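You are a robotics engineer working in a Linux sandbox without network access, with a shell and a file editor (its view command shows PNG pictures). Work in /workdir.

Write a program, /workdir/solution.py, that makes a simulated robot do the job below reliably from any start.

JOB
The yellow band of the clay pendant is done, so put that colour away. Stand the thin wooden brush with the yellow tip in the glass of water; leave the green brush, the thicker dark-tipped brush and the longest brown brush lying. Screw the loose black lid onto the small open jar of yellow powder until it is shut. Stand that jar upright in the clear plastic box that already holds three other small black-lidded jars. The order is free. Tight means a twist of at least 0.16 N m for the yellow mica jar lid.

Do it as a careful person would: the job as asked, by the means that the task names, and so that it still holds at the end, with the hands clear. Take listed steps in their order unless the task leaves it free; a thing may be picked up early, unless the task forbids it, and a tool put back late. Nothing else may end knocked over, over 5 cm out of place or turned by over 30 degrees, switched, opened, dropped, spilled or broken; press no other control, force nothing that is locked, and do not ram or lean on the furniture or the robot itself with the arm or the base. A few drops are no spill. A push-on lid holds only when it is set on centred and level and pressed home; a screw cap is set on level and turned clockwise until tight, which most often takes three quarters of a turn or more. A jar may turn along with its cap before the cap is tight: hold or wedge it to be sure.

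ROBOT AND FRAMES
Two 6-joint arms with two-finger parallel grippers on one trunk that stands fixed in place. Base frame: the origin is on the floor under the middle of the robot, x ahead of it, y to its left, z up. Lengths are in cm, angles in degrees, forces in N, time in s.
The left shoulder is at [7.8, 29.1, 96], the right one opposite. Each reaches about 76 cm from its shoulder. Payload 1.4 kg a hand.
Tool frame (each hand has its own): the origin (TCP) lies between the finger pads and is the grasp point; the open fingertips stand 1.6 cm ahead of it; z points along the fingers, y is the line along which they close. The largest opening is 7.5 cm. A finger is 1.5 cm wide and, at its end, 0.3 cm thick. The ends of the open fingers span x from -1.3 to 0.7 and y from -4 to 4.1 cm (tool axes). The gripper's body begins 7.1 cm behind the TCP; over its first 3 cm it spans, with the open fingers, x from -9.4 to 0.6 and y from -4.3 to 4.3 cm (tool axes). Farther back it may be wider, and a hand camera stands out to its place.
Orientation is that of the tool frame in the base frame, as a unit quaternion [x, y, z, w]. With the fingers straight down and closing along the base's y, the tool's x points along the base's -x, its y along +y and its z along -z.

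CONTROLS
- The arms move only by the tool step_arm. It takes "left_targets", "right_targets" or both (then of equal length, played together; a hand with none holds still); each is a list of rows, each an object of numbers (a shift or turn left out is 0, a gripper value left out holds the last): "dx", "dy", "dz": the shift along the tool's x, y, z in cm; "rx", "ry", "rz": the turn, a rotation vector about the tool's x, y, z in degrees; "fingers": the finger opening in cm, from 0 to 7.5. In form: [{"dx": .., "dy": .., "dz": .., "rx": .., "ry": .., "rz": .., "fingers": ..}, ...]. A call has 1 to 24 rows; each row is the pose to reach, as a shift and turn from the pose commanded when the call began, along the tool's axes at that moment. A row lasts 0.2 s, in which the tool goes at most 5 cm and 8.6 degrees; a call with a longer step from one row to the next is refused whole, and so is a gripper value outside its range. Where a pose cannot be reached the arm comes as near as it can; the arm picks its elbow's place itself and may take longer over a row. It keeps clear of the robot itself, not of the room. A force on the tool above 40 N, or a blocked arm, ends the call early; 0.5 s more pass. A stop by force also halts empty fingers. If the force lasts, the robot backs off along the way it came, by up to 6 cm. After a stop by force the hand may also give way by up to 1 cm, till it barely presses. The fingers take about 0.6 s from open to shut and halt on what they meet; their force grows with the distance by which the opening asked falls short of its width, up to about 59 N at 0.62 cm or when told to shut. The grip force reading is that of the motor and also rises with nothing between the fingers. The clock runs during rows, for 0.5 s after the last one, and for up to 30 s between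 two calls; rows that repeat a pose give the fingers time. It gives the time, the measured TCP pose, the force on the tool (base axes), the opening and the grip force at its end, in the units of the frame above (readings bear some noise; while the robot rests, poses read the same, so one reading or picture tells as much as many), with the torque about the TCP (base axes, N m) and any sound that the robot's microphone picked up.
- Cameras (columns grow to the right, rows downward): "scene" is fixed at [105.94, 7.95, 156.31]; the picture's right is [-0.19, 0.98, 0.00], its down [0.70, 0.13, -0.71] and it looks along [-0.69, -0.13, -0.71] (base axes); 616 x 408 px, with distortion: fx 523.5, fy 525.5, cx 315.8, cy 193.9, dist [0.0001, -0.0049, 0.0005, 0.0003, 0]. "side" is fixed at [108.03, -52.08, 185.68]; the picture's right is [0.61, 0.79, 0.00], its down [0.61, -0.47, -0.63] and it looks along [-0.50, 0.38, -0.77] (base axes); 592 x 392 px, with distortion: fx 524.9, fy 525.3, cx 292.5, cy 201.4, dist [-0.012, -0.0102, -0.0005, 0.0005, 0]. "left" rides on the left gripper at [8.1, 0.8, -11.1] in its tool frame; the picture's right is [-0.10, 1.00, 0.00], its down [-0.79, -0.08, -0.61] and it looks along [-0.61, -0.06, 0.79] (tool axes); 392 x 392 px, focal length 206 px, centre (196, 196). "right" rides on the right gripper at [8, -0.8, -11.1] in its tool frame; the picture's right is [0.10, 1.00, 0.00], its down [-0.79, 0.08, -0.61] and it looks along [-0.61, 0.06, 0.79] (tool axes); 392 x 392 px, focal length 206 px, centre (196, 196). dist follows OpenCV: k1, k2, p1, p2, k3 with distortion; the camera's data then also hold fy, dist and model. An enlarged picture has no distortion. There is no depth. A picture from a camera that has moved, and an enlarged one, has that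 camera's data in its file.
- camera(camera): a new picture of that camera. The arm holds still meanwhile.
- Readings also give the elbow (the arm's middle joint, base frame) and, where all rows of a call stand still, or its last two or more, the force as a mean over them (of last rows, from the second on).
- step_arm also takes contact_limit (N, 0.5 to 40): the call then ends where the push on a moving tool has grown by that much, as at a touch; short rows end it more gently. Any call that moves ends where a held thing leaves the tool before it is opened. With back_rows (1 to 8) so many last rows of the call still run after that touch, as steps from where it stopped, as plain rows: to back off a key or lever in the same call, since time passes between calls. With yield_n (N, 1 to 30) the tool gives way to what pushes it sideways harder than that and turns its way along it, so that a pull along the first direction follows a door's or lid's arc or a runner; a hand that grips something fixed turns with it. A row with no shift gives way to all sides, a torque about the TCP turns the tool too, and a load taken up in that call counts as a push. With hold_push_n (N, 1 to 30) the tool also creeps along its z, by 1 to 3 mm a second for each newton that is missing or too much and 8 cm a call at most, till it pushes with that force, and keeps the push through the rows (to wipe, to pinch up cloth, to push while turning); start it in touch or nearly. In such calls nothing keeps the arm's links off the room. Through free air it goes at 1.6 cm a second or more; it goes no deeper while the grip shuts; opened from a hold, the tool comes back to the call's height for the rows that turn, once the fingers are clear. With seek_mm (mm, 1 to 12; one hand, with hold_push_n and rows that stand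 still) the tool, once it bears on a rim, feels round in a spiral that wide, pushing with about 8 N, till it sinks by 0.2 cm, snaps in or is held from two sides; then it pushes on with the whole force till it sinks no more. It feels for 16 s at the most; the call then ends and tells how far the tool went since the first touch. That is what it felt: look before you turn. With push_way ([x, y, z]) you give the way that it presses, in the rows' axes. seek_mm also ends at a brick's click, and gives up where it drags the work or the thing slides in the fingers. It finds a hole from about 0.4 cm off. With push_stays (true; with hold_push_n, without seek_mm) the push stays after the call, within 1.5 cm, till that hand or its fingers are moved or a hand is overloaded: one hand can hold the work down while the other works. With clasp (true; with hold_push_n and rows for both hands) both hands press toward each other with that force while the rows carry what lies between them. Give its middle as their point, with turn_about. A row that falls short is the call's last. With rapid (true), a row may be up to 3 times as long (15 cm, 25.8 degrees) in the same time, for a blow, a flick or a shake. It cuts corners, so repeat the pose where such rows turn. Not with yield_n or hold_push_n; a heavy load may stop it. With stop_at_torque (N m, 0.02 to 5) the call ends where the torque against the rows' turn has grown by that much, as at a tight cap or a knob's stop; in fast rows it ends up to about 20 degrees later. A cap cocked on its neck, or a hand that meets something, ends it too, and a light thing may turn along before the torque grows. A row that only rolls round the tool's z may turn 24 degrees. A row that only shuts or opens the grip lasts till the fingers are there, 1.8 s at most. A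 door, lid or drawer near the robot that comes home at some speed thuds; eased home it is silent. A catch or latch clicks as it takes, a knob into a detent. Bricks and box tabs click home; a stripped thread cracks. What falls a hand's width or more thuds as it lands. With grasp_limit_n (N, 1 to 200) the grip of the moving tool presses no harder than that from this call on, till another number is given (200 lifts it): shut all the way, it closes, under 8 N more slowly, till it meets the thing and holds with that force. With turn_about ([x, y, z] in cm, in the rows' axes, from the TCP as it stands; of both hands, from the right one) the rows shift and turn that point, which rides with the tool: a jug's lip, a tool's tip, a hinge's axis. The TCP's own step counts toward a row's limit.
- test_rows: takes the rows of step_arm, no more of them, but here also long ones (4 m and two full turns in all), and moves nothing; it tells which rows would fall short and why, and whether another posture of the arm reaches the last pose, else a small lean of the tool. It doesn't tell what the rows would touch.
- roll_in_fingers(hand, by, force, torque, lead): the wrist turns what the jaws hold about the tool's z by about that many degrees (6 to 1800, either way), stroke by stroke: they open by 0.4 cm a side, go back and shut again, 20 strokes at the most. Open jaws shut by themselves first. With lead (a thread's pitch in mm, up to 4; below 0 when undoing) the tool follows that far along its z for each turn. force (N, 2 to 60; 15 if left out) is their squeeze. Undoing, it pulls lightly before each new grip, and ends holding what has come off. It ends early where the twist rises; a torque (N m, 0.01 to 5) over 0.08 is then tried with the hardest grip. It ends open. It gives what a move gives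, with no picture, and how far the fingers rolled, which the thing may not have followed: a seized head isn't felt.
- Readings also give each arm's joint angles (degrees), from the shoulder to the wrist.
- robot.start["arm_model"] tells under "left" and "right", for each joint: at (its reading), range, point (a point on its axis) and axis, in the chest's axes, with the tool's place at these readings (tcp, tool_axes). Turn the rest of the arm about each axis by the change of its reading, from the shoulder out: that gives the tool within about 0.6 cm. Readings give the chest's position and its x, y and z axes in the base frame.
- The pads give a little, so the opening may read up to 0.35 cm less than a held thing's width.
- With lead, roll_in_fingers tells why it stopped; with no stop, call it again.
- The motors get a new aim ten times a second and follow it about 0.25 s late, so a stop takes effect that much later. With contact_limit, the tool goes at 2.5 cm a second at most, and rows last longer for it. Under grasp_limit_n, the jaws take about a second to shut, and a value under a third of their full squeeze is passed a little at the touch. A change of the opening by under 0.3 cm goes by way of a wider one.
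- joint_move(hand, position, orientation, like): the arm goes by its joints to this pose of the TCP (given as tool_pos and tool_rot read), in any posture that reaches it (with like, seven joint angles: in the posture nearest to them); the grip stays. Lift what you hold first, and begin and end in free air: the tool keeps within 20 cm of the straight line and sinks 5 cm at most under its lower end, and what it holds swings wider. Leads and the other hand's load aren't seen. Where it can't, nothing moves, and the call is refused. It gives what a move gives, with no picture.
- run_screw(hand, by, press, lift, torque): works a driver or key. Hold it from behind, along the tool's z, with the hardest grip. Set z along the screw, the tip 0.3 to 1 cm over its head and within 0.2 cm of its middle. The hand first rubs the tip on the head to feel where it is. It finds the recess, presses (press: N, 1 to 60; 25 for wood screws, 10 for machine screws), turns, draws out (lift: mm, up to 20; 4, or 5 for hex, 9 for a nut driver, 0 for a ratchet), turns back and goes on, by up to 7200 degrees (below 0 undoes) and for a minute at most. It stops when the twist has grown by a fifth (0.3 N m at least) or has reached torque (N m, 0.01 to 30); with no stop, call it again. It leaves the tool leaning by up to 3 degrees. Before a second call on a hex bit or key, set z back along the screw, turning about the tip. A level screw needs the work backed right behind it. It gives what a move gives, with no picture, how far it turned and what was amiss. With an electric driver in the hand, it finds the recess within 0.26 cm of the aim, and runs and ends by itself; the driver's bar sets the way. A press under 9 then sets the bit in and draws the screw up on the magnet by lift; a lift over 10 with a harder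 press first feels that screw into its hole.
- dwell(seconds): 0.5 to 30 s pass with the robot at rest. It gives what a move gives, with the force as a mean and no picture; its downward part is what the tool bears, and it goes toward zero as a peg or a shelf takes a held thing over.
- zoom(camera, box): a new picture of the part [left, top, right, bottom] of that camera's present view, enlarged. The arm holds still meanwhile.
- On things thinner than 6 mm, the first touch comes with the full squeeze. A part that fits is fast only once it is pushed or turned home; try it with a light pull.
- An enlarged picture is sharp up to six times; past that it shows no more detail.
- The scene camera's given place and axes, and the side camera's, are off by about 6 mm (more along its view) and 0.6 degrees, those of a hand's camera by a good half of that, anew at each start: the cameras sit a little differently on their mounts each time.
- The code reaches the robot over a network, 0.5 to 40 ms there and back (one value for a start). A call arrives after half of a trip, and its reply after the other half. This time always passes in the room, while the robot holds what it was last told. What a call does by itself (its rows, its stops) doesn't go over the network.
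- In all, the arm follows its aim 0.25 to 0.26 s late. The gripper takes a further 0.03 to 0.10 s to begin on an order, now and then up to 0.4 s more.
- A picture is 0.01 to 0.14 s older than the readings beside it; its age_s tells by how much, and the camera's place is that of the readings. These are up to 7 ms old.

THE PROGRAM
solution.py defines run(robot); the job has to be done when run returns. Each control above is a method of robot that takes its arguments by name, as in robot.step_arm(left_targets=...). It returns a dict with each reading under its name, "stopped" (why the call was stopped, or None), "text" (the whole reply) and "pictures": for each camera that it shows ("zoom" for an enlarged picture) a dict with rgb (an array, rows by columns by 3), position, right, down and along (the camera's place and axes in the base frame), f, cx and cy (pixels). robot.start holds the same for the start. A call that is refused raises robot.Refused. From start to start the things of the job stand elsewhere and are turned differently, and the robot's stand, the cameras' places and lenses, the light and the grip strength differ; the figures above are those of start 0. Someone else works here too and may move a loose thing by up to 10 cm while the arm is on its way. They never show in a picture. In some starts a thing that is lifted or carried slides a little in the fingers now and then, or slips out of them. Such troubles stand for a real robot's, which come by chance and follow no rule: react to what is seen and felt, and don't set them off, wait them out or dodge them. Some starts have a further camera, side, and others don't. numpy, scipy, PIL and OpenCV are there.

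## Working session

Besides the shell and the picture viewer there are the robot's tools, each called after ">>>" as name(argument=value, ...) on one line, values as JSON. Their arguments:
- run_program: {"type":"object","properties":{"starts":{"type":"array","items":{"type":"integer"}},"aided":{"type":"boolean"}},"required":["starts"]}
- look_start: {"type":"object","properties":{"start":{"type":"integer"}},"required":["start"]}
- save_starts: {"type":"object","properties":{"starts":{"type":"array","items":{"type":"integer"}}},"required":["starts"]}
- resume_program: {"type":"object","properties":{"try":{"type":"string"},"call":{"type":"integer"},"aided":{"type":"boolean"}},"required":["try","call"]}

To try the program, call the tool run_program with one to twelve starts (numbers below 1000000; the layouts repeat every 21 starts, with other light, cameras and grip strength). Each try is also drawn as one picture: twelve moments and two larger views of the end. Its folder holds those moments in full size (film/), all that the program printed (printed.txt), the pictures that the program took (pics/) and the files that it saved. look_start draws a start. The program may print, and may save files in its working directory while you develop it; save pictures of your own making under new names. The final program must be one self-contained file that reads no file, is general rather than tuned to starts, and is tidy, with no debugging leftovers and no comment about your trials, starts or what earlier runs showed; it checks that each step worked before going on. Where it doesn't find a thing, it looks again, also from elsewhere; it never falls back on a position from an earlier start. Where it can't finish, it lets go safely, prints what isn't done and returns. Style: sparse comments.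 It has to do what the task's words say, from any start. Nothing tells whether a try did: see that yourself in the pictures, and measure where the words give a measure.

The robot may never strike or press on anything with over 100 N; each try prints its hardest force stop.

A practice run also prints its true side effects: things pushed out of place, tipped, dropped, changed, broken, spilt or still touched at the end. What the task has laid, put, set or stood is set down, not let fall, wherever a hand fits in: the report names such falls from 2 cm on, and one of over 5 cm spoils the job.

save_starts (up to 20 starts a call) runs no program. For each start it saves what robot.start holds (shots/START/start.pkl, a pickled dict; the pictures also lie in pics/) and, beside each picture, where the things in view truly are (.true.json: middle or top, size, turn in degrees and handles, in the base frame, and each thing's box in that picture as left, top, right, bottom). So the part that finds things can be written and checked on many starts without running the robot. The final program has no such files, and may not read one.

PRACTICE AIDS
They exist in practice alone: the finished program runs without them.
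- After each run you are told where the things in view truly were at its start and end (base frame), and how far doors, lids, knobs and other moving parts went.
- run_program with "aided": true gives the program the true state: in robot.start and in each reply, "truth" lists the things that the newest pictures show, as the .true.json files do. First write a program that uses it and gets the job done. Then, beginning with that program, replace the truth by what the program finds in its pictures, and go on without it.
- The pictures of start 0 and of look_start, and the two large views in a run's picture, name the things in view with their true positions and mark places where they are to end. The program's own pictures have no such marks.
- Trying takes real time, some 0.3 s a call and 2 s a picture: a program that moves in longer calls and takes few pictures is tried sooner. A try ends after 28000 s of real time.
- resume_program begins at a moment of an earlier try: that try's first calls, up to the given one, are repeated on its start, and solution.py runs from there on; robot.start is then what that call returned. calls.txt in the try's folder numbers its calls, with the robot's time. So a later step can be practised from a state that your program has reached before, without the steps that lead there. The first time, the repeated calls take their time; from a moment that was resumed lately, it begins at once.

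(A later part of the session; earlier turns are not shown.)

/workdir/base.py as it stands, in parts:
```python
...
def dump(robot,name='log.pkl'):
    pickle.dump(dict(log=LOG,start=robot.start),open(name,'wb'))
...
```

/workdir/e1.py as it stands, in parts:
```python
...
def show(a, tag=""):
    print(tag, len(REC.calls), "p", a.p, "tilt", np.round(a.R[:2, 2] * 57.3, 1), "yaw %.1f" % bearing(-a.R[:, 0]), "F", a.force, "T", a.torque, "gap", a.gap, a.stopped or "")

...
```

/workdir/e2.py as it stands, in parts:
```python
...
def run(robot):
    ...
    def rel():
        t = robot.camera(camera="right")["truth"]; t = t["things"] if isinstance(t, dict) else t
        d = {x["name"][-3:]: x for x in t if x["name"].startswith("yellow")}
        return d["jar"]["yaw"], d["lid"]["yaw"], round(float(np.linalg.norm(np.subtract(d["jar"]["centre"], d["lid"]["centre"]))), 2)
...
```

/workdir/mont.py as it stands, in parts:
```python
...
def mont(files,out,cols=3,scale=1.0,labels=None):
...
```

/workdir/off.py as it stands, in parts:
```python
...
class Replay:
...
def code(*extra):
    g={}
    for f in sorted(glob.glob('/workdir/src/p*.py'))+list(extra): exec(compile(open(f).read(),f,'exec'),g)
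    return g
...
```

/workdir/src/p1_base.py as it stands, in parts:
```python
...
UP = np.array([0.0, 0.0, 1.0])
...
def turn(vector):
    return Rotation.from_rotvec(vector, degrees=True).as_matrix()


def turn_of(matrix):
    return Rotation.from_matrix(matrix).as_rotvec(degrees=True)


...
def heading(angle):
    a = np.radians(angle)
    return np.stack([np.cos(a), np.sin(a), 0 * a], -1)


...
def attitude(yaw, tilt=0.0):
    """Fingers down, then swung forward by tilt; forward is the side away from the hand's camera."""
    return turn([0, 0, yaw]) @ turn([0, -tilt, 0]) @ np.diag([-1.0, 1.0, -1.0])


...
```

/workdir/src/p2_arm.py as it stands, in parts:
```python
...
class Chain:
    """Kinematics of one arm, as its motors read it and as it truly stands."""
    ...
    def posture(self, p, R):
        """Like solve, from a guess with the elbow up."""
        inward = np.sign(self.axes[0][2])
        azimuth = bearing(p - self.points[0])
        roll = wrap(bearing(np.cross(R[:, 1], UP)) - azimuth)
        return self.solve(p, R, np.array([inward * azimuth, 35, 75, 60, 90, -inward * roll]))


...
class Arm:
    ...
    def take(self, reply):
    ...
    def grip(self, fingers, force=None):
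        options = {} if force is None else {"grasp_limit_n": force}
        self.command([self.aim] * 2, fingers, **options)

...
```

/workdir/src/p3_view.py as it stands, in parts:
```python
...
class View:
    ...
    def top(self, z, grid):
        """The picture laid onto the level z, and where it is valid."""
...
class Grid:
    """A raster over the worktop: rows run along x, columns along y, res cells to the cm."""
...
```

```bash
cd /workdir && cat e1.py e2.py build.py devwrap.py off.py rc.py mont.py
```

```text
SURVEY = {"left": [(40, 24, 95, 10, 0), (50, 14, 93, -20, 18), (41, 6, 93.5, -35, 8), (39, 14, 93, -85, 0), (42, 16, 93, 45, 0)],
          "right": [(42, -22, 96, 0, 5), (54, -16, 95, 10, 25), (52, -2, 94, 35, 32), (42, -4, 95, 40, 15)]}
PARK = {"left": np.array([26.0, 30, 100]), "right": np.array([26.0, -30, 100])}

def survey(robot):
    arms = {s: Arm(robot, s) for s in ("left", "right")}
    over = Overhead(robot)
    views = [over.look()]
    views += [a.look() for a in arms.values()]
    arms["right"].swing(PARK["right"], attitude(0))
    for s, a in arms.items():
        tips = []
        for x, y, z, yaw, tilt in SURVEY[s]:
            a.swing(np.array([x, y, z], float), attitude(yaw, tilt))
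            views.append(a.look())
            tips.append(a.look([98, 100, 294, 296]))
        e = a.eye.copy()
        print(s, place_camera(a, tips), a.eye - e)
        a.swing(PARK[s], attitude(0))
    given = View(robot.start["pictures"]["scene"])
    for reach in (9, 3.5):
        X, cnt = calibrate(views, list(arms.values()), given, reach)
    over.C, over.R = views[0].C, views[0].R
    print(len(X), cnt, np.percentile(X[:, 2], [5, 15, 30, 50]), [a.chain.errors[:6] for a in arms.values()])
    return arms, over, views

def truth(robot, name):
    t = robot.start["truth"]
    t = t["things"] if isinstance(t, dict) else t
    return [x for x in t if x["name"] == name][0]

def show(a, tag=""):
    print(tag, len(REC.calls), "p", a.p, "tilt", np.round(a.R[:2, 2] * 57.3, 1), "yaw %.1f" % bearing(-a.R[:, 0]), "F", a.force, "T", a.torque, "gap", a.gap, a.stopped or "")

def tru(robot, cam="left"):
    t = robot.camera(camera=cam).get("truth")
    t = t["things"] if isinstance(t, dict) else t
    print("   ", [(x["name"][-3:], x["centre"], x["yaw"], x["tilt"]) for x in t if x["name"].startswith("yellow")])
FLIP = np.diag([-1.0, 1.0, -1.0])
def run(robot):
    arms, over, views = survey(robot)
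    L, B = arms["left"], arms["right"]
    lid, jar = (np.array(truth(robot, n)["centre"]) for n in ("yellow mica jar lid", "yellow mica jar"))
    lid[2], jar[2] = 81.55, 83.4
    R = attitude(35)
    p = at_height(lid, 91.5)
    L.swing(p, L.leaning(p, R), fingers=5)
    L.move(lid + 3 * UP, R, within=0.2)
    lid, s = fit(L.look_at(lid, 3), lid_edges, lid, 1); print(lid, s)
    L.move(lid - R @ [0.1, 0, 0.4], R, within=0.12); show(L)
    L.grip(0, 200); show(L)
    L.move(at_height(L.p, 87.5), R)
    R = attitude(95)
    L.move(jar + 5.5 * UP, L.leaning(jar + 5.5 * UP, R), within=0.2); show(L)
    v = L.look_at(jar + 2 * UP, 4.5)
    top, s = fit(v, lambda v, t: lid_edges(v, t, L.R @ FLIP), L.p + L.R @ [.1, 0, .35], 0.5)
    held = L.R.T @ (top - L.p); print(held, s)
    v.hide(np.concatenate([ring(top - h * UP, LID_RADIUS + 0.1)[0] for h in (0, LID_HEIGHT)]))
    jar, s = fit(v, jar_edges, jar, 1); print(jar, s)
    L.move(jar + (LID_HEIGHT + 0.3) * UP - R @ held, R, within=0.1); show(L)
    tru(robot)
    L.command([L.aim] * 6, hold_push_n=5, seek_mm=4); show(L)
    tru(robot)
    print(L.screw(L.p - 0.3 * UP, R, L.p + L.R @ held, 190)); show(L)
    tru(robot)
    L.move(L.p + 2.5 * UP, L.leaning(L.p + 2.5 * UP, attitude(bearing(-L.R[:, 0]))), speed=1); show(L)
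    L.look_at(L.p - 2 * UP, 4)
    tru(robot)
    p = at_height(L.p, 92)
    L.move(p, L.leaning(p, L.R))
    P, T = np.array([32, 10, 102.]), turn([-35, 0, 0])
    L.swing(P, T @ attitude(55)); L.move(P, T @ attitude(55), within=0.2); show(L)
    axis = -L.R[:, 2]
    foot = L.p + L.R @ held - 3.75 * axis
    RB = attitude(90, 90)
    B.swing(foot - 9 * RB[:, 2] + 0.6 * axis, RB, fingers=6.5); show(B)
    B.look(); B.look_at(foot + 1.5 * axis, 4)
    B.move(foot - 4.5 * RB[:, 2] + 0.6 * axis, RB, within=0.2); show(B)
    B.look(); B.look_at(foot + 1.5 * axis, 4)
    L.look(); over.look_at(foot, 5, height=25)
    tru(robot, "right")
    print("####")
    def rel():
        t = robot.camera(camera="right")["truth"]; t = t["things"] if isinstance(t, dict) else t
        d = {x["name"][-3:]: x for x in t if x["name"].startswith("yellow")}
        return d["jar"]["yaw"], d["lid"]["yaw"], round(float(np.linalg.norm(np.subtract(d["jar"]["centre"], d["lid"]["centre"]))), 2)
    R0 = T @ attitude(55)
    for stroke in range(2):
        foot = L.p + L.R @ held - 3.85 * axis
        B.move(foot + 0.6 * axis, RB, within=0.12, speed=1)
        B.grip(0, 200); show(B); B.look_at(foot + 1.5 * axis, 4)
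        print(L.screw(L.p, R0, L.p + L.R @ held, 170, stop_at_torque=0.12)); show(L); print(rel())
        if L.stopped:
            break
        B.grip(6)
        B.move(foot - 3 * RB[:, 2] + 0.6 * axis, RB)
        L.screw(L.p, L.R, L.p + L.R @ held, -170); L.move(P, R0, within=0.15)
    for k in range(12):
        r = robot.step_arm(left_targets=[{"rz": 2.0}, {"rz": 4.0}, {"rz": 4.0}, {"rz": 4.0}]); L.take(r); B.take(r)
        print(round(float(turn_of(R0.T @ L.R)[2])), "%.2f %.2f" % (L.torque @ axis, B.torque @ axis), rel(), r.get("sound"), r["stopped"])
        if abs(L.torque @ axis) > 0.75:
            break
    B.look_at(foot + 1.5 * axis, 4)
    L.grip(5); print(rel()); robot.dwell(seconds=5); print(rel())
"""build.py final | dev [extra.py ...] [run:call]"""
import sys,glob
mode=sys.argv[1];extra=[a for a in sys.argv[2:] if a.endswith('.py')];rep=[a for a in sys.argv[2:] if ':' in a]
txt='\n\n'.join(open(f).read().strip('\n')+'\n' for f in sorted(glob.glob('src/p*.py'))+extra)
if mode=='dev':
    txt+='\n_REPLAY = %r\n'%((rep[0].split(':')[0],int(rep[0].split(':')[1])) if rep else None,)+open('devwrap.py').read()
compile(txt,'solution.py','exec');open('solution.py','w').write(txt);print(len(txt.splitlines()),'lines')


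# ================================================================ development wrapper
import pickle as _pickle, time as _time, traceback as _tb
np.set_printoptions(suppress=True, linewidth=220, precision=2)
_run = run


class _Recorder:
    def __init__(self, robot, old, upto):
        self._robot, self._old, self._upto, self.calls = robot, old, upto, []
        self.start = old["start"] if old else robot.start
        self.Refused = robot.Refused
        self._warned = False

    def __getattr__(self, name):
        def call(**kw):
            n = len(self.calls)
            if self._old and n < self._upto:
                oname, okw, reply = self._old["calls"][n]
                if oname != name:
                    raise RuntimeError(f"replay diverges at call {n + 1}: {oname} vs {name}")
                if str(okw) != str(kw) and not self._warned:
                    self._warned = True
                    print("replay args differ from call", n + 1)
            else:
                try:
                    reply = getattr(self._robot, name)(**kw)
                except self.Refused as e:
                    reply = e.args
            self.calls.append((name, kw, reply))
            if isinstance(reply, tuple):
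                raise self.Refused(*reply)
            return reply
        return call


def run(robot):
    old = _pickle.load(open(f"/workdir/runs/{_REPLAY[0]}/rec.pkl", "rb")) if _REPLAY else None
    rec = _Recorder(robot, old, _REPLAY[1] if _REPLAY else 0)
    globals()["REC"] = rec
    try:
        _run(rec)
    except Exception:
        print(_tb.format_exc()[-700:])
    finally:
        _pickle.dump({"start": rec.start, "calls": rec.calls}, open("rec.pkl", "wb"))
        print("calls", len(rec.calls))
"""offline helpers: load(run, extra files) -> namespace with the real code and a replaying robot"""
import glob,pickle,sys,numpy as np
np.set_printoptions(suppress=True,linewidth=220,precision=2)
class End(Exception): pass
class Replay:
    class Refused(Exception): pass
    def __init__(s,run):
        d=pickle.load(open(f'/workdir/runs/{run}/rec.pkl','rb'));s.start=d['start'];s.old=d['calls'];s.calls=[]
    def __getattr__(s,name):
        def call(**kw):
            if len(s.calls)>=len(s.old): raise End()
            n,k,r=s.old[len(s.calls)]
            if n!=name: raise End(f'diverges at {len(s.calls)+1}: {n} vs {name}')
            s.calls.append((n,k,r))
            if isinstance(r,tuple): raise s.Refused(*r)
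            return r
        return call
def code(*extra):
    g={}
    for f in sorted(glob.glob('/workdir/src/p*.py'))+list(extra): exec(compile(open(f).read(),f,'exec'),g)
    return g
def trace(run,*extra,moves=None):
    """replay a run with the present code; returns namespace g and all hand views"""
    if extra==('own',):
        g={};exec(compile(open(f'/workdir/runs/{run}/solution.py').read().split('\n_REPLAY =')[0],'own','exec'),g)
    else: g=code(*extra)
    rb=Replay(run);g['REC']=rb;got=[];Arm=g['Arm'];old=Arm.look;oc=Arm.command
    def look(self,box=None):
        v=old(self,box);v.gap=self.gap;v.n=len(rb.calls);got.append(v);return v
    def command(self,aims,*a,**k):
        q0=self.q.copy();r=oc(self,aims,*a,**k)
        if moves and len(rb.calls)>=moves: print('   ',len(rb.calls),len(aims),'moved',self.q-q0,'aim-q',self.aim-self.q,'p',self.p)
        return r
    Arm.look=look;Arm.command=command
    try: g['run'](rb)
    except End as e: print('END',e)
    return g,got
def draw(v,*sets,k=2):
    import cv2
    im=cv2.resize(v.rgb,None,fx=k,fy=k)
    for P,c in zip(sets,[(255,0,0),(0,255,0),(0,255,255),(255,0,255),(255,255,0)]*5):
        for u in v.pixel(np.array(P,float).reshape(-1,3)): cv2.circle(im,tuple(int(round(x)) for x in np.clip((u+.5)*k-.5,-1e4,1e4)),1,c,-1)
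    return im
"""rc.py run n [n..] : print recorded calls"""
import sys,pickle,numpy as np
np.set_printoptions(suppress=True,linewidth=220,precision=2)
d=pickle.load(open(f'runs/{sys.argv[1]}/rec.pkl','rb'))
for n in sys.argv[2:]:
    name,kw,r=d['calls'][int(n)-1]
    print('==',n,name,{k:(len(v),np.round(list(v[-1].values()),2).tolist()) if 'targets' in k else v for k,v in kw.items()})
    if isinstance(r,tuple): print(r);continue
    side=[s for s in('left','right') if s+'_targets' in kw] or ['left','right']
    print(' | '.join(l for l in r['text'].split('\n') if not l.startswith(('chest',)+tuple({'left','right'}-set(side))) and 'elbow' not in l and 'rot' not in l))
import sys
from PIL import Image, ImageDraw
def mont(files,out,cols=3,scale=1.0,labels=None):
    ims=[Image.open(f).convert('RGB') if isinstance(f,str) else Image.fromarray(f) for f in files]
    ims=[im.resize((int(im.width*scale),int(im.height*scale)),Image.LANCZOS) for im in ims]
    w=max(i.width for i in ims);h=max(i.height for i in ims)
    cols=min(cols,len(ims))
    W=Image.new('RGB',(w*cols,h*((len(ims)+cols-1)//cols)))
    for k,im in enumerate(ims):
        lab=labels[k] if labels else (files[k].split('/')[-1] if isinstance(files[k],str) else str(k))
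        ImageDraw.Draw(im).text((3,3),str(lab),fill='red')
        W.paste(im,(k%cols*w,k//cols*h))
    W.save(out)
if __name__=='__main__':
    mont(sys.argv[4:],sys.argv[1],int(sys.argv[2]),float(sys.argv[3]))
```

View /workdir/tmp/m.png

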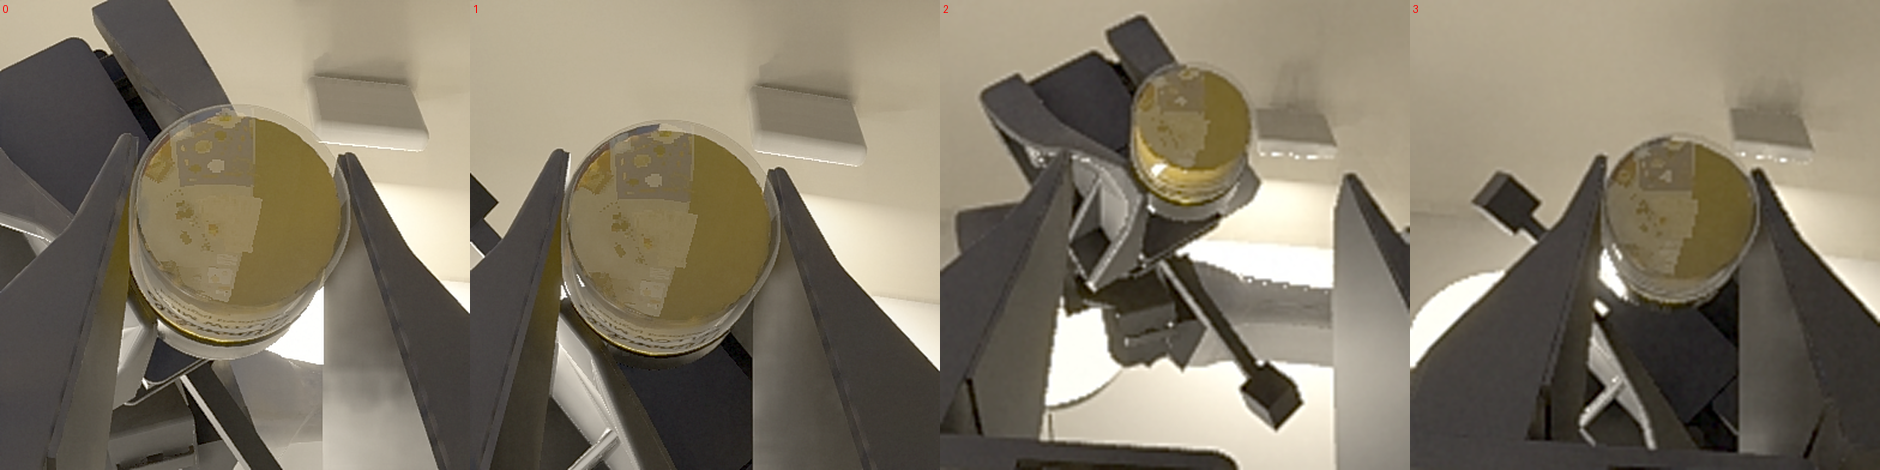

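```bash
cd /workdir && cat runs/019_start0/printed.txt; ls runs/019_start0 runs/019_start0/film runs/019_start0/pics | head -60
```

```text
left True [ 0.2   0.04 -0.18]
right True [-0.48 -0.35 -0.15]
216 [227  34  60  93 132 149 129 128 106  65 103 124] [79.92 79.94 79.97 80.02] [array([-0.18, -0.03, -0.02, -7.96, -0.24,  3.5 ]), array([-0.14,  0.02, -0.  , -0.43, -0.35, -0.66])]
[43.16  8.66 81.29] 0.49294479688008624
 56 p [43.24  8.69 81.58] tilt [ 0.1 -0.1] yaw 35.0 F [-0.5  0.4 -0.5] T [-0.04  0.01 -0.02] gap 5.0 
 57 p [43.36  8.62 81.69] tilt [ 0.4 -0.2] yaw 35.0 F [-0.65  0.62 -0.08] T [-0.02  0.04  0.  ] gap 3.48 
 59 p [46.15 15.34 88.92] tilt [ 0.3 -0.2] yaw 95.0 F [ 3.9 -1.3  0. ] T [-0.03  0.   -0.04] gap 3.48 
[ 0.11 -0.02  0.11] 0.6804377457191204
[46.08 15.58 83.06] 0.5226956881009616
 62 p [46.01 15.64 84.88] tilt [ 0.2 -0. ] yaw 95.1 F [-3.6 -0.2 -1.4] T [-0.01 -0.01  0.04] gap 3.48 
    [('jar', [46.1, 15.5, 81.8], 161.0, 0), ('lid', [46.0, 15.6, 84.3], -31.0, 1)]
 64 p [45.45 15.15 83.94] tilt [ 2.  -1.9] yaw 95.3 F [0.13 0.07 6.6 ] T [-0.02 -0.01  0.01] gap 3.46 stopped in row 6 (left hand): it sank and bears again, or is held from two sides; the commanded pose is now the measured one
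    [('jar', [45.6, 15.1, 81.9], 154.0, 4), ('lid', [45.5, 15.2, 83.4], -30.0, 4)]
189.85942275072568
 67 p [45.67 14.64 83.94] tilt [ 0.8 -0.3] yaw -94.9 F [-1.6 -0.8  0.7] T [-0.07  0.02  0.11] gap 3.46 
    [('jar', [45.6, 15.0, 81.8], -24.0, 1), ('lid', [45.6, 15.0, 83.3], 140.0, 1)]
 69 p [45.69 14.61 86.15] tilt [-0.1 -0.1] yaw -94.7 F [ 1.7 -0.6 -3.3] T [-0.02  0.01  0.  ] gap 3.46 
    [('jar', [45.5, 15.0, 84.0], -24.0, 0), ('lid', [45.5, 15.0, 85.4], 140.0, 0)]
 75 p [ 32.02   9.9  101.96] tilt [ -0.1 -32.8] yaw 49.2 F [-0.3  0.2  0.7] T [ 0.01 -0.04 -0.08] gap 3.46 
 76 p [32.06 -0.94 99.26] tilt [-0.2 57.3] yaw -6.1 F [2.1 0.2 0.8] T [0.   0.07 0.01] gap 6.51 
 81 p [31.85  3.51 99.25] tilt [-0.7 57.3] yaw -73.8 F [-0.6  0.4 -0.3] T [-0.02  0.02  0.01] gap 6.51 
    [('jar', [32.0, 8.6, 100.2], 131.0, 35), ('lid', [32.0, 9.5, 101.4], -68.0, 35)]
####
 95 p [32.05  7.92 99.36] tilt [-0.1 57.3] yaw -101.0 F [-1.86 -0.98  0.3 ] T [ 0.03 -0.1  -0.09] gap 3.4 
146.19246684968618
 97 p [ 31.93   9.65 102.05] tilt [  0.3 -33. ] yaw -91.5 F [-0.9  0.2  0.2] T [ 0.01 -0.01 -0.1 ] gap 3.46 stopped in row 23 (left hand): the torque grew by the amount asked; the commanded pose is now the measured one
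(130.0, 148.0, 1.28)
148 0.21 -0.13 (130.0, 147.0, 1.28) None None
152 0.22 -0.21 (130.0, 143.0, 1.28) None None
156 0.30 -0.31 (129.0, 139.0, 1.36) None None
161 0.16 -0.21 (129.0, 134.0, 1.36) None None
164 0.25 -0.22 (129.0, 131.0, 1.36) None None
169 0.13 -0.21 (129.0, 126.0, 1.36) None None
173 0.19 -0.16 (129.0, 122.0, 1.36) None None
176 0.22 -0.24 (129.0, 117.0, 1.28) None None
-180 0.41 -0.34 (129.0, 113.0, 1.36) None None
-177 0.35 -0.36 (129.0, 109.0, 1.22) None None
-173 0.51 -0.48 (129.0, 105.0, 1.22) None None
-169 0.48 -0.47 (128.0, 100.0, 1.28) None None
(130.0, 101.0, 1.22)
(130.0, 101.0, 1.22)
calls 127
runs/019_start0:
calls.txt
film
film.png
pics
printed.txt
rec.pkl
solution.py

runs/019_start0/film:
00_62s.png
01_84s.png
02_96s.png
03_102s.png
04_108s.png
05_114s.png
06_128s.png
07_136s.png
08_144s.png
09_152s.png
10_160s.png
11_167s.png

runs/019_start0/pics:
107_right.json
107_right.png
117_zoom.json
117_zoom.png
120_right.json
120_right.png
122_right.json
122_right.png
124_right.json
124_right.png
126_right.json
126_right.png
128_right.json
128_right.png
130_right.json
130_right.png
133_right.json
133_right.png
135_right.json
135_right.png
137_right.json
137_right.png
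139_right.json
139_right.png
141_right.json
141_right.png
143_right.json
143_right.png
146_right.json
146_right.png
147_zoom.json
147_zoom.png
149_right.json
149_right.png
151_right.json
151_right.png
```

```bash
cd /workdir && cp e2.py e4.py && cat >> e4.py <<'EOF'
    print("#### back")
    L.grip(4.2)
    for k in range(8):
        r = robot.step_arm(left_targets=[{"rz": -7.0}, {"rz": -14.0}, {"rz": -14.0}]); L.take(r); B.take(r)
        print(round(float(turn_of(R0.T @ L.R)[2])), "%.2f %.2f" % (L.torque @ axis, B.torque @ axis), end=" | ")
    L.aim = L.q + L.SAG
    L.grip(0, 200); show(L); print(rel())
    for k in range(22):
        r = robot.step_arm(left_targets=[{"rz": 2.0}, {"rz": 4.0}, {"rz": 4.0}, {"rz": 4.0}]); L.take(r); B.take(r)
        print(round(float(turn_of(R0.T @ L.R)[2])), "%.2f %.2f" % (L.torque @ axis, B.torque @ axis), rel(), [l for l in r["text"].split("\n") if "sound" in l or "heard" in l], r["stopped"])
EOF
python3 build.py dev e1.py e4.py 019_start0:127
```

```text
846 lines
```

>>> resume_program(try="019_start0", call=127, aided=true)

```text
start 0: the program ran to its end; ended at 215 s after 55 calls; force stops 0; side effects: jar yellow is still touched; jar yellow/cap is still touched; picture: runs/020_start0/film.png
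truly, at the start (base frame, cm): round paint brush middle [36.2, 16.5, 80.4], turned 92.0 degrees; water cup top [39.5, 3.1, 80.7], turned -90.0 degrees; yellow mica jar middle [46.1, 15.5, 81.8], turned 161.0 degrees; clear pigment box top [63.9, -15.6, 80.1], turned -116.0 degrees; short paint brush middle [39.2, 14.5, 80.4], turned -79.0 degrees; brush water glass middle [39.5, 3.2, 83.9], turned -90.0 degrees; order form middle [37.1, -23.2, 80.0], its own corners [[30.6, -9.0, 80.1], [29.6, -36.9, 80.0], [43.6, -37.4, 80.0], [44.6, -9.5, 80.0]], 100% lying open; thin paint brush middle [42.4, 16.7, 80.4], turned -69.0 degrees; yellow mica jar lid middle [43.0, 9.0, 80.8], turned -90.0 degrees; long paint brush middle [44.9, -0.8, 80.5], turned -7.0 degrees; clay scrap middle [49.0, -24.4, 84.6], turned 168.0 degrees; clear plastic bag middle [48.8, -24.3, 84.5]; packing slip middle [47.4, -19.8, 80.0], its own corners [[42.7, -8.7, 80.0], [38.9, -28.3, 80.0], [52.1, -30.9, 80.0], [55.9, -11.3, 80.0]], 100% lying open; clay scrap middle [48.8, -24.6, 83.9], turned -124.0 degrees; paper scrap middle [43.7, 26.5, 80.3], its own corners [[37.3, 29.0, 80.7], [43.1, 19.7, 81.3], [50.2, 23.9, 80.8], [44.3, 33.4, 80.4]], 100% lying open; clay scrap middle [49.2, -24.3, 83.2], turned -170.0 degrees
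truly, at the end (base frame, cm): round paint brush middle [36.2, 16.5, 80.4], turned 92.0 degrees; water cup top [39.5, 3.1, 80.6], turned -90.0 degrees; yellow mica jar middle [33.0, 8.6, 100.7], turned 127.0 degrees; clear pigment box top [63.9, -15.6, 80.1], turned -116.0 degrees; yellow mica jar lid middle [32.9, 9.3, 101.7], turned 22.0 degrees; brush water glass middle [39.5, 3.1, 83.9], turned -90.0 degrees; short paint brush middle [39.2, 14.5, 80.4], turned -79.0 degrees; thin paint brush middle [42.2, 16.6, 80.4], turned -70.0 degrees; glitter pot lid middle [47.9, 2.8, 80.9], turned -70.0 degrees; long paint brush middle [44.9, -0.9, 80.5], turned -7.0 degrees; glitter pot middle [47.9, 2.8, 80.6], turned -70.0 degrees; silicone mat middle [48.5, 17.3, 80.1], turned -90.0 degrees; bead pot lid middle [52.2, 11.6, 81.2], turned 67.0 degrees; bead pot middle [52.2, 11.6, 80.7], turned 67.0 degrees; green mica jar lid middle [55.0, 2.0, 83.0], turned 35.0 degrees; needle tool middle [51.9, 18.8, 80.5], turned -32.0 degrees
gap 3.46 
 76 p [32.06 -0.94 99.26] tilt [-0.2 57.3] yaw -6.1 F [2.1 0.2 0.8] T [0.   0.07 0.01] gap 6.51 
 81 p [31.85  3.51 99.25] tilt [-0.7 57.3] yaw -73.8 F [-0.6  0.4 -0.3] T [-0.02  0.02  0.01] gap 6.51 
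    [('jar', [32.0, 8.6, 100.2], 131.0, 35), ('lid', [32.0, 9.5, 101.4], -68.0, 35)]
####
 95 p [32.05  7.92 99.36] tilt [-0.1 57.3] yaw -101.0 F [-1.86 -0.98  0.3 ] T [ 0.03 -0.1  -0.09] gap 3.4 
146.19246684968618
 97 p [ 31.93   9.65 102.05] tilt [  0.3 -33. ] yaw -91.5 F [-0.9  0.2  0.2] T [ 0.01 -0.01 -0.1 ] gap 3.46 stopped in row 23 (left hand): the torque grew by the amount asked; the commanded pose is now the measured one
(130.0, 148.0, 1.28)
148 0.21 -0.13 (130.0, 147.0, 1.28) None None
152 0.22 -0.21 (130.0, 143.0, 1.28) None None
156 0.30 -0.31 (129.0, 139.0, 1.36) None None
161 0.16 -0.21 (129.0, 134.0, 1.36) None None
164 0.25 -0.22 (129.0, 131.0, 1.36) None None
169 0.13 -0.21 (129.0, 126.0, 1.36) None None
173 0.19 -0.16 (129.0, 122.0, 1.36) None None
176 0.22 -0.24 (129.0, 117.0, 1.28) None None
-180 0.41 -0.34 (129.0, 113.0, 1.36) None None
-177 0.35 -0.36 (129.0, 109.0, 1.22) None None
-173 0.51 -0.48 (129.0, 105.0, 1.22) None None
-169 0.48 -0.47 (128.0, 100.0, 1.28) None None
(130.0, 101.0, 1.22)
(130.0, 101.0, 1.22)
#### back
-180 -0.01 -0.10 | 166 -0.06 -0.10 | 153 -0.10 -0.04 | 139 -0.10 0.00 | 125 -0.04 -0.03 | 111 0.03 0.01 | 97 -0.05 0.01 | 83 -0.02 0.03 |  137 p [ 31.92   9.79 101.76] tilt [  0.7 -32.2] yaw -23.0 F [-0.88  0.21  0.59] T [ 0.07 -0.08 -0.05] gap 3.43 
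(131.0, 107.0, 1.28)
85 0.06 -0.05 (131.0, 105.0, 1.28) [] None
89 0.07 0.03 (131.0, 100.0, 1.28) [] None
93 0.10 -0.02 (131.0, 95.0, 1.36) [] None
97 0.16 -0.05 (131.0, 90.0, 1.28) [] None
101 0.13 -0.08 (131.0, 85.0, 1.36) [] None
105 0.09 -0.05 (131.0, 80.0, 1.28) [] None
109 0.13 -0.11 (131.0, 76.0, 1.28) [] None
113 0.13 -0.10 (130.0, 70.0, 1.22) [] None
117 0.14 -0.10 (130.0, 66.0, 1.22) [] None
121 0.13 -0.05 (130.0, 61.0, 1.22) [] None
125 0.12 -0.11 (130.0, 56.0, 1.22) [] None
129 0.10 -0.11 (130.0, 52.0, 1.22) [] None
133 0.15 -0.16 (130.0, 48.0, 1.22) [] None
137 0.20 -0.19 (130.0, 44.0, 1.22) [] None
141 0.21 -0.17 (130.0, 40.0, 1.22) [] None
144 0.26 -0.18 (130.0, 37.0, 1.22) [] None
148 0.30 -0.26 (130.0, 33.0, 1.22) [] None
152 0.31 -0.26 (130.0, 30.0, 1.22) [] None
156 0.38 -0.30 (129.0, 26.0, 1.22) [] None
159 0.63 -0.48 (129.0, 24.0, 1.22) [] None
161 0.95 -0.80 (128.0, 23.0, 1.22) [] None
164 1.24 -1.05 (127.0, 22.0, 1.22) [] None
calls 182
```

```bash
cd /workdir
python3 rc.py 020_start0 181 | cut -c1-900
cat > ds.py <<'EOF'
"""ds.py run.. : replay the survey of a run and cache calibrated views in tmp/ds_RUN.pkl"""
import sys,pickle,off,numpy as np
def build(run,*extra):
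    g=off.code(*extra);rb=off.Replay(run);g['REC']=rb
    arms,over,views=g['survey'](rb)
    out=[dict(rgb=v.rgb,C=v.C,R=v.R,f=v.f,c=v.c,mask=v.mask,side=v.arm.side if v.arm else None) for v in views]
    t=rb.start.get('truth');t=t['things'] if isinstance(t,dict) else t
    pickle.dump(dict(views=out,truth=t),open(f'tmp/ds_{run}.pkl','wb'))
def load(g,run):
    d=pickle.load(open(f'/workdir/tmp/ds_{run}.pkl','rb'));vs=[]
    for x in d['views']:
        v=g['View'].__new__(g['View']);v.__dict__.update(x);v.arm=x['side'];vs.append(v)
    return vs,d['truth']
if __name__=='__main__':
    for r in sys.argv[1:]: build(r,'e1.py')
EOF
python3 ds.py 012_start0 && cat > t1.py <<'EOF'
import off,ds,cv2,numpy as np,mont
g=off.code();vs,truth=ds.load(g,'012_start0')
grid=g['Grid'](14,(28,76,-36,40))
tops=[v.top(80.1,grid) for v in vs]
im=tops[0][0]*tops[0][1][...,None]
cv2.imwrite('tmp/a.png',im[::-1,::-1,::-1])
mont.mont([v.rgb for v in vs[3:]],'tmp/b.png',5,1.0)
for t in truth: print({k:v for k,v in t.items() if k in('name','centre','size','yaw')})
EOF
python3 t1.py | cut -c1-150 | head -50
```

```text
== 181 step_arm {'left_targets': (4, [4.0])}
time_s: 215.1 | left_tool_pos: [33.69, 10.89, 101.21] | left_force: [6.6, -2.3, 1.5] | left_mean force: [6.06, -2.32, 2.04] | left_wrist_torque: [-0.1, 0.49, 1.17] | left_finger_gap: 3.43 | left_grip_force: 59.3 | left_joint angles: [26.8, 4.3, 0.0, 93.8, 69.8, 60.0, -79.6] | left joints allow a turn about the tool's z of: [30.0, -220.0]
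left True [ 0.2   0.04 -0.18]
right True [-0.48 -0.35 -0.15]
216 [227  34  60  93 132 149 129 128 106  65 103 124] [79.92 79.94 79.97 80.02] [array([-0.18, -0.03, -0.02, -7.96, -0.24,  3.5 ]), array([-0.14,  0.02, -0.  , -0.43, -0.35, -0.66])]
{'name': 'round paint brush', 'centre': [36.2, 16.5, 80.4], 'size': [20.0, 0.6, 0.6], 'yaw': 92.0}
{'name': 'water cup', 'size': [4.1, 4.1], 'yaw': -90.0}
{'name': 'yellow mica jar', 'centre': [46.1, 15.5, 81.8], 'size': [3.5, 3.5, 3.3], 'yaw': 161.0}
{'name': 'clear pigment box', 'size': [15.3, 11.3], 'yaw': -116.0}
{'name': 'short paint brush', 'centre': [39.2, 14.5, 80.4], 'size': [17.8, 0.7, 0.7], 'yaw': -79.0}
{'name': 'brush water glass', 'centre': [39.5, 3.2, 83.9], 'size': [6.8, 6.6, 7.5], 'yaw': -90.0}
{'name': 'order form', 'centre': [37.1, -23.2, 80.0]}
{'name': 'thin paint brush', 'centre': [42.4, 16.7, 80.4], 'size': [18.3, 0.5, 0.5], 'yaw': -69.0}
{'name': 'yellow mica jar lid', 'centre': [43.0, 9.0, 80.8], 'size': [3.6, 3.6, 1.4], 'yaw': -90.0}
{'name': 'long paint brush', 'centre': [44.9, -0.8, 80.5], 'size': [27.8, 0.8, 0.8], 'yaw': -7.0}
{'name': 'clay scrap', 'centre': [49.0, -24.4, 84.6], 'size': [3.2, 2.5, 0.7], 'yaw': 168.0}
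{'name': 'clear plastic bag', 'centre': [48.8, -24.3, 84.5]}
{'name': 'packing slip', 'centre': [47.4, -19.8, 80.0]}
{'name': 'clay scrap', 'centre': [48.8, -24.6, 83.9], 'size': [3.5, 2.9, 0.8], 'yaw': -124.0}
{'name': 'paper scrap', 'centre': [43.7, 26.5, 80.3]}
{'name': 'clay scrap', 'centre': [49.2, -24.3, 83.2], 'size': [4.2, 2.9, 0.7], 'yaw': -170.0}
```

View /workdir/tmp/a.png

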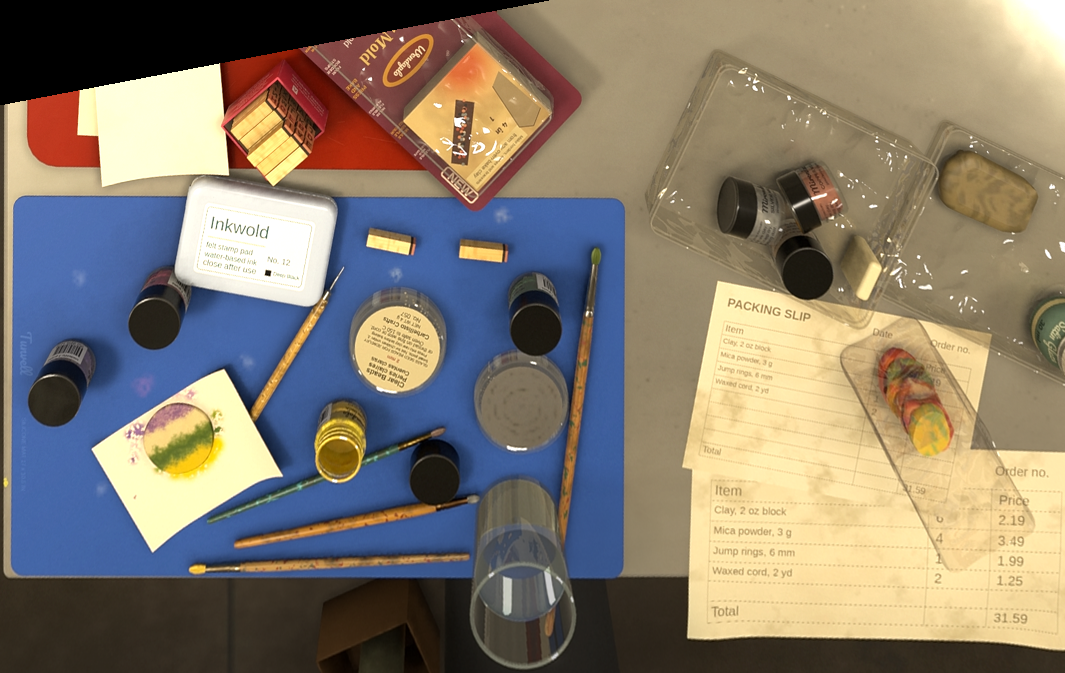

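View /workdir/tmp/b.png

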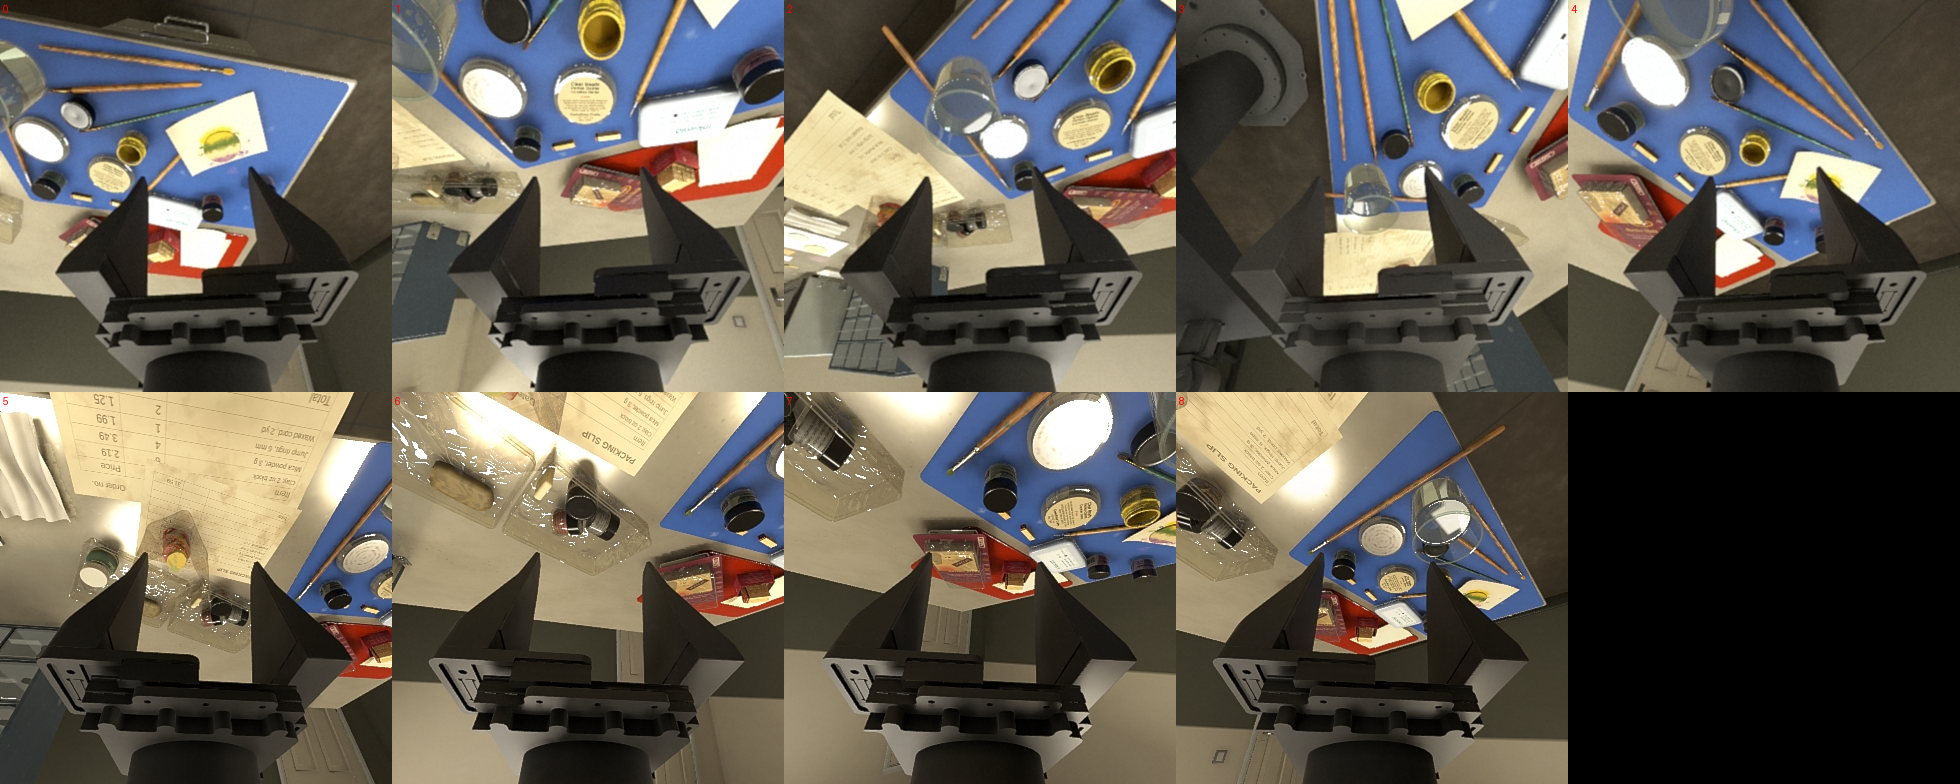

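```bash
cd /workdir && cat > t2.py <<'EOF'
import off,ds,cv2,numpy as np,mont,sys,time
g=off.code();vs,truth=ds.load(g,sys.argv[1]);Grid=g['Grid']
grid=Grid(6,(28,76,-36,40))
t0=time.time()
levels=80+np.arange(0,10.1,0.4)
def relief(views):
    S=[]
    for z in levels:
        tot=np.zeros(grid.shape+(3,),np.float32);sq=np.zeros(grid.shape,np.float32);n=np.zeros(grid.shape,np.float32)
        for v in views:
            rgb,valid=v.top(z,grid)
            t=cv2.GaussianBlur(np.log(rgb.astype(np.float32)+12),(0,0),0.8)
            d=t-cv2.GaussianBlur(t,(0,0),2.5)
            valid=cv2.erode(np.uint8(valid),np.ones((5,5),np.uint8))
            d*=(valid/np.sqrt(cv2.GaussianBlur((d*d).sum(2),(0,0),2.0)+0.03**2))[...,None]
            tot+=d;sq+=(d*d).sum(2);n+=valid
        S.append(cv2.GaussianBlur(((tot*tot).sum(2)-sq)/(n*(n-1)+6),(0,0),2.0))
    return np.array(S)
S=relief(vs);print(time.time()-t0)
best=S.max(0);h=levels[S.argmax(0)]-80
ok=(best>0.22)
im=cv2.applyColorMap(np.uint8(np.clip(h/8,0,1)*255),cv2.COLORMAP_TURBO)*ok[...,None]
im2=cv2.applyColorMap(np.uint8(np.clip(best,0,1)*255),cv2.COLORMAP_VIRIDIS)
cv2.imwrite('tmp/a.png',cv2.resize(np.hstack([im[::-1,::-1],im2[::-1,::-1]]),None,fx=2,fy=2,interpolation=0))
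EOF
python3 t2.py 012_start0
```

```text
3.1000161170959473
```

View /workdir/tmp/a.png

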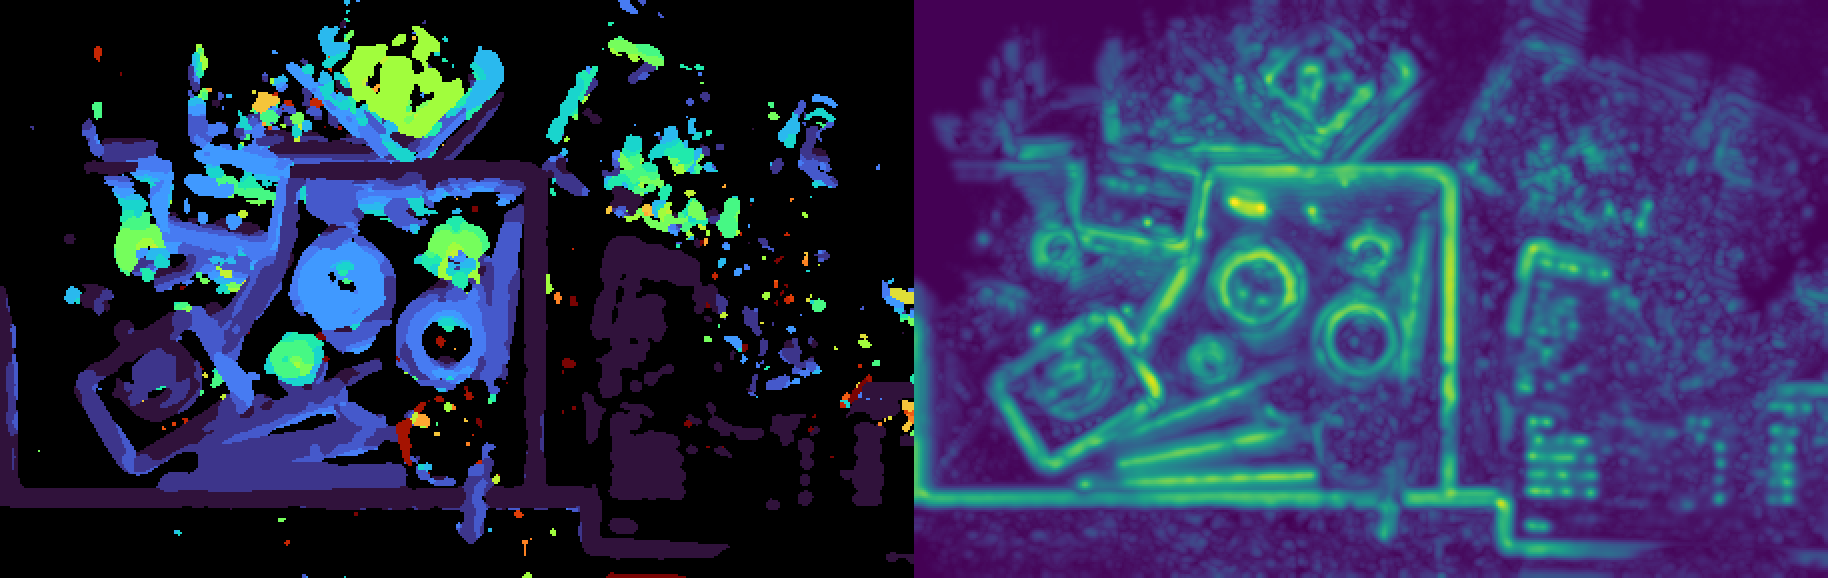

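```bash
cd /workdir && cat > t3.py <<'EOF'
import off,numpy as np,pickle
g=off.code();globals().update(g)
st=pickle.load(open('runs/012_start0/rec.pkl','rb'))['start']
L,B=Chain(st,'left'),Chain(st,'right')
print(L.limits.T)
for az in (60,75,90):
  for z in (97,100):
    print('az',az,'z',z)
    for x in (44,41,38,35):
        row=[]
        for y in (20,15,10,5,0):
            P=np.array([x,y,z],float);T=turn(35*np.cross(UP,heading(az)))
            axis=T@UP
            ml=min(L.posture(P,T@attitude(az-35-a))[1] for a in (0,45,90))
            RB=attitude(az,90);foot=P-3.6*axis
            mb=min(B.posture(foot-d*RB[:,2],RB)[1] for d in (0,8))
            row.append('%3d/%3d'%(ml,mb))
        print(x,row)
print('brush release')
for gx,gy in ((39.5,3.2),(34.5,-1.8),(39.5,-1.8),(47,-5)):
  for tilt in (70,):
    print(gx,gy,[(a,int(min(L.posture(np.array([gx,gy,z])+3.5*heading(a),attitude(a,t))[1] for z,t in ((90,70),(101,85))))) for a in range(-135,46,15)])
print('brush pick')
for x,y in ((36.2,16.5),(31.2,11.5),(36.2,11.5),(45,10)):
    print([(t,int(L.posture(np.array([x,y,81.6]),attitude(-88,t))[1])) for t in (0,10,20,30)])
EOF
python3 t3.py
```

```text
[[-148.  -88.    2.  -88.    2. -118.]
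 [ 173.  118.  175.   88.  178.  118.]]
az 60 z 97
44 ['-90/ 18', '-90/ 14', '-90/ 11', '-90/  8', '-90/  7']
41 ['-12/ 16', ' -9/ 12', ' -8/  8', ' -9/  6', '-90/  5']
38 [' -5/ 14', ' -2/ 10', '  0/  6', '  1/  4', '  0/  3']
35 [' -1/ 12', '  2/  8', '  6/  5', '  8/  3', '  8/  0']
az 60 z 100
44 ['-90/ 25', '-90/ 22', '-90/ 20', '-90/ 18', '-90/ 18']
41 ['-21/ 23', '-19/ 20', '-19/ 18', '-90/ 18', '-90/ 13']
38 ['-13/ 22', ' -9/ 19', ' -7/ 18', ' -6/ 12', '-13/  7']
35 [' -8/ 21', ' -4/ 18', '  0/ 14', '  0/  7', '  0/  2']
az 75 z 97
44 [' -5/ 22', '  0/ 18', '  2/ 16', '  2/ 14', '-90/ 13']
41 ['  1/ 19', '  6/ 15', '  9/ 13', ' 11/ 11', ' 10/ 10']
38 ['  5/ 16', ' 10/ 13', ' 14/ 10', ' 17/  8', ' 18/  7']
35 ['  8/ 14', ' 14/ 10', ' 18/  7', ' 22/  6', ' 24/  5']
az 75 z 100
44 ['-14/ 28', ' -9/ 25', ' -7/ 23', '-90/ 22', '-90/ 20']
41 [' -5/ 26', ' -1/ 23', '  1/ 21', '  3/ 20', '  0/ 19']
38 [' -1/ 24', '  3/ 21', '  7/ 19', ' 10/ 18', ' 10/ 18']
35 ['  2/ 22', '  7/ 19', ' 12/ 18', ' 15/ 16', ' 16/ 13']
az 90 z 97
44 [' 11/ 29', ' 15/ 23', ' 19/ 17', ' 21/ 10', ' 21/  2']
41 [' 15/ 26', ' 20/ 22', ' 24/ 18', ' 27/ 11', ' 27/  3']
38 [' 17/ 22', ' 23/ 19', ' 28/ 16', ' 31/ 12', ' 31/  3']
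35 [' 20/ 19', ' 26/ 16', ' 31/ 13', ' 34/ 11', ' 28/  4']
az 90 z 100
44 ['  3/ 29', '  8/ 23', ' 11/ 17', ' 13/ 10', ' 11/  2']
41 ['  8/ 31', ' 13/ 25', ' 17/ 18', ' 19/ 11', ' 20/  3']
38 [' 11/ 28', ' 16/ 26', ' 21/ 20', ' 24/ 12', ' 25/  3']
35 [' 13/ 26', ' 19/ 23', ' 24/ 21', ' 28/ 13', ' 28/  4']
brush release
39.5 3.2 [(-135, -90), (-120, -48), (-105, 6), (-90, 21), (-75, 38), (-60, 39), (-45, 36), (-30, 36), (-15, 39), (0, 36), (15, 18), (30, 4), (45, -55)]
34.5 -1.8 [(-135, -62), (-120, 2), (-105, 15), (-90, 32), (-75, 40), (-60, 36), (-45, 35), (-30, 37), (-15, 42), (0, 24), (15, 8), (30, -32), (45, -90)]
39.5 -1.8 [(-135, -90), (-120, -18), (-105, 11), (-90, 28), (-75, 46), (-60, 44), (-45, 43), (-30, 43), (-15, 46), (0, 31), (15, 14), (30, 2), (45, -90)]
47 -5 [(-135, -90), (-120, -90), (-105, 11), (-90, 26), (-75, 44), (-60, 49), (-45, 48), (-30, 48), (-15, 50), (0, 37), (15, 20), (30, 5), (45, -90)]
brush pick
[(0, 44), (10, 50), (20, 52), (30, 49)]
[(0, 45), (10, 53), (20, 48), (30, 42)]
[(0, 41), (10, 49), (20, 56), (30, 54)]
[(0, 28), (10, 37), (20, 45), (30, 52)]
```

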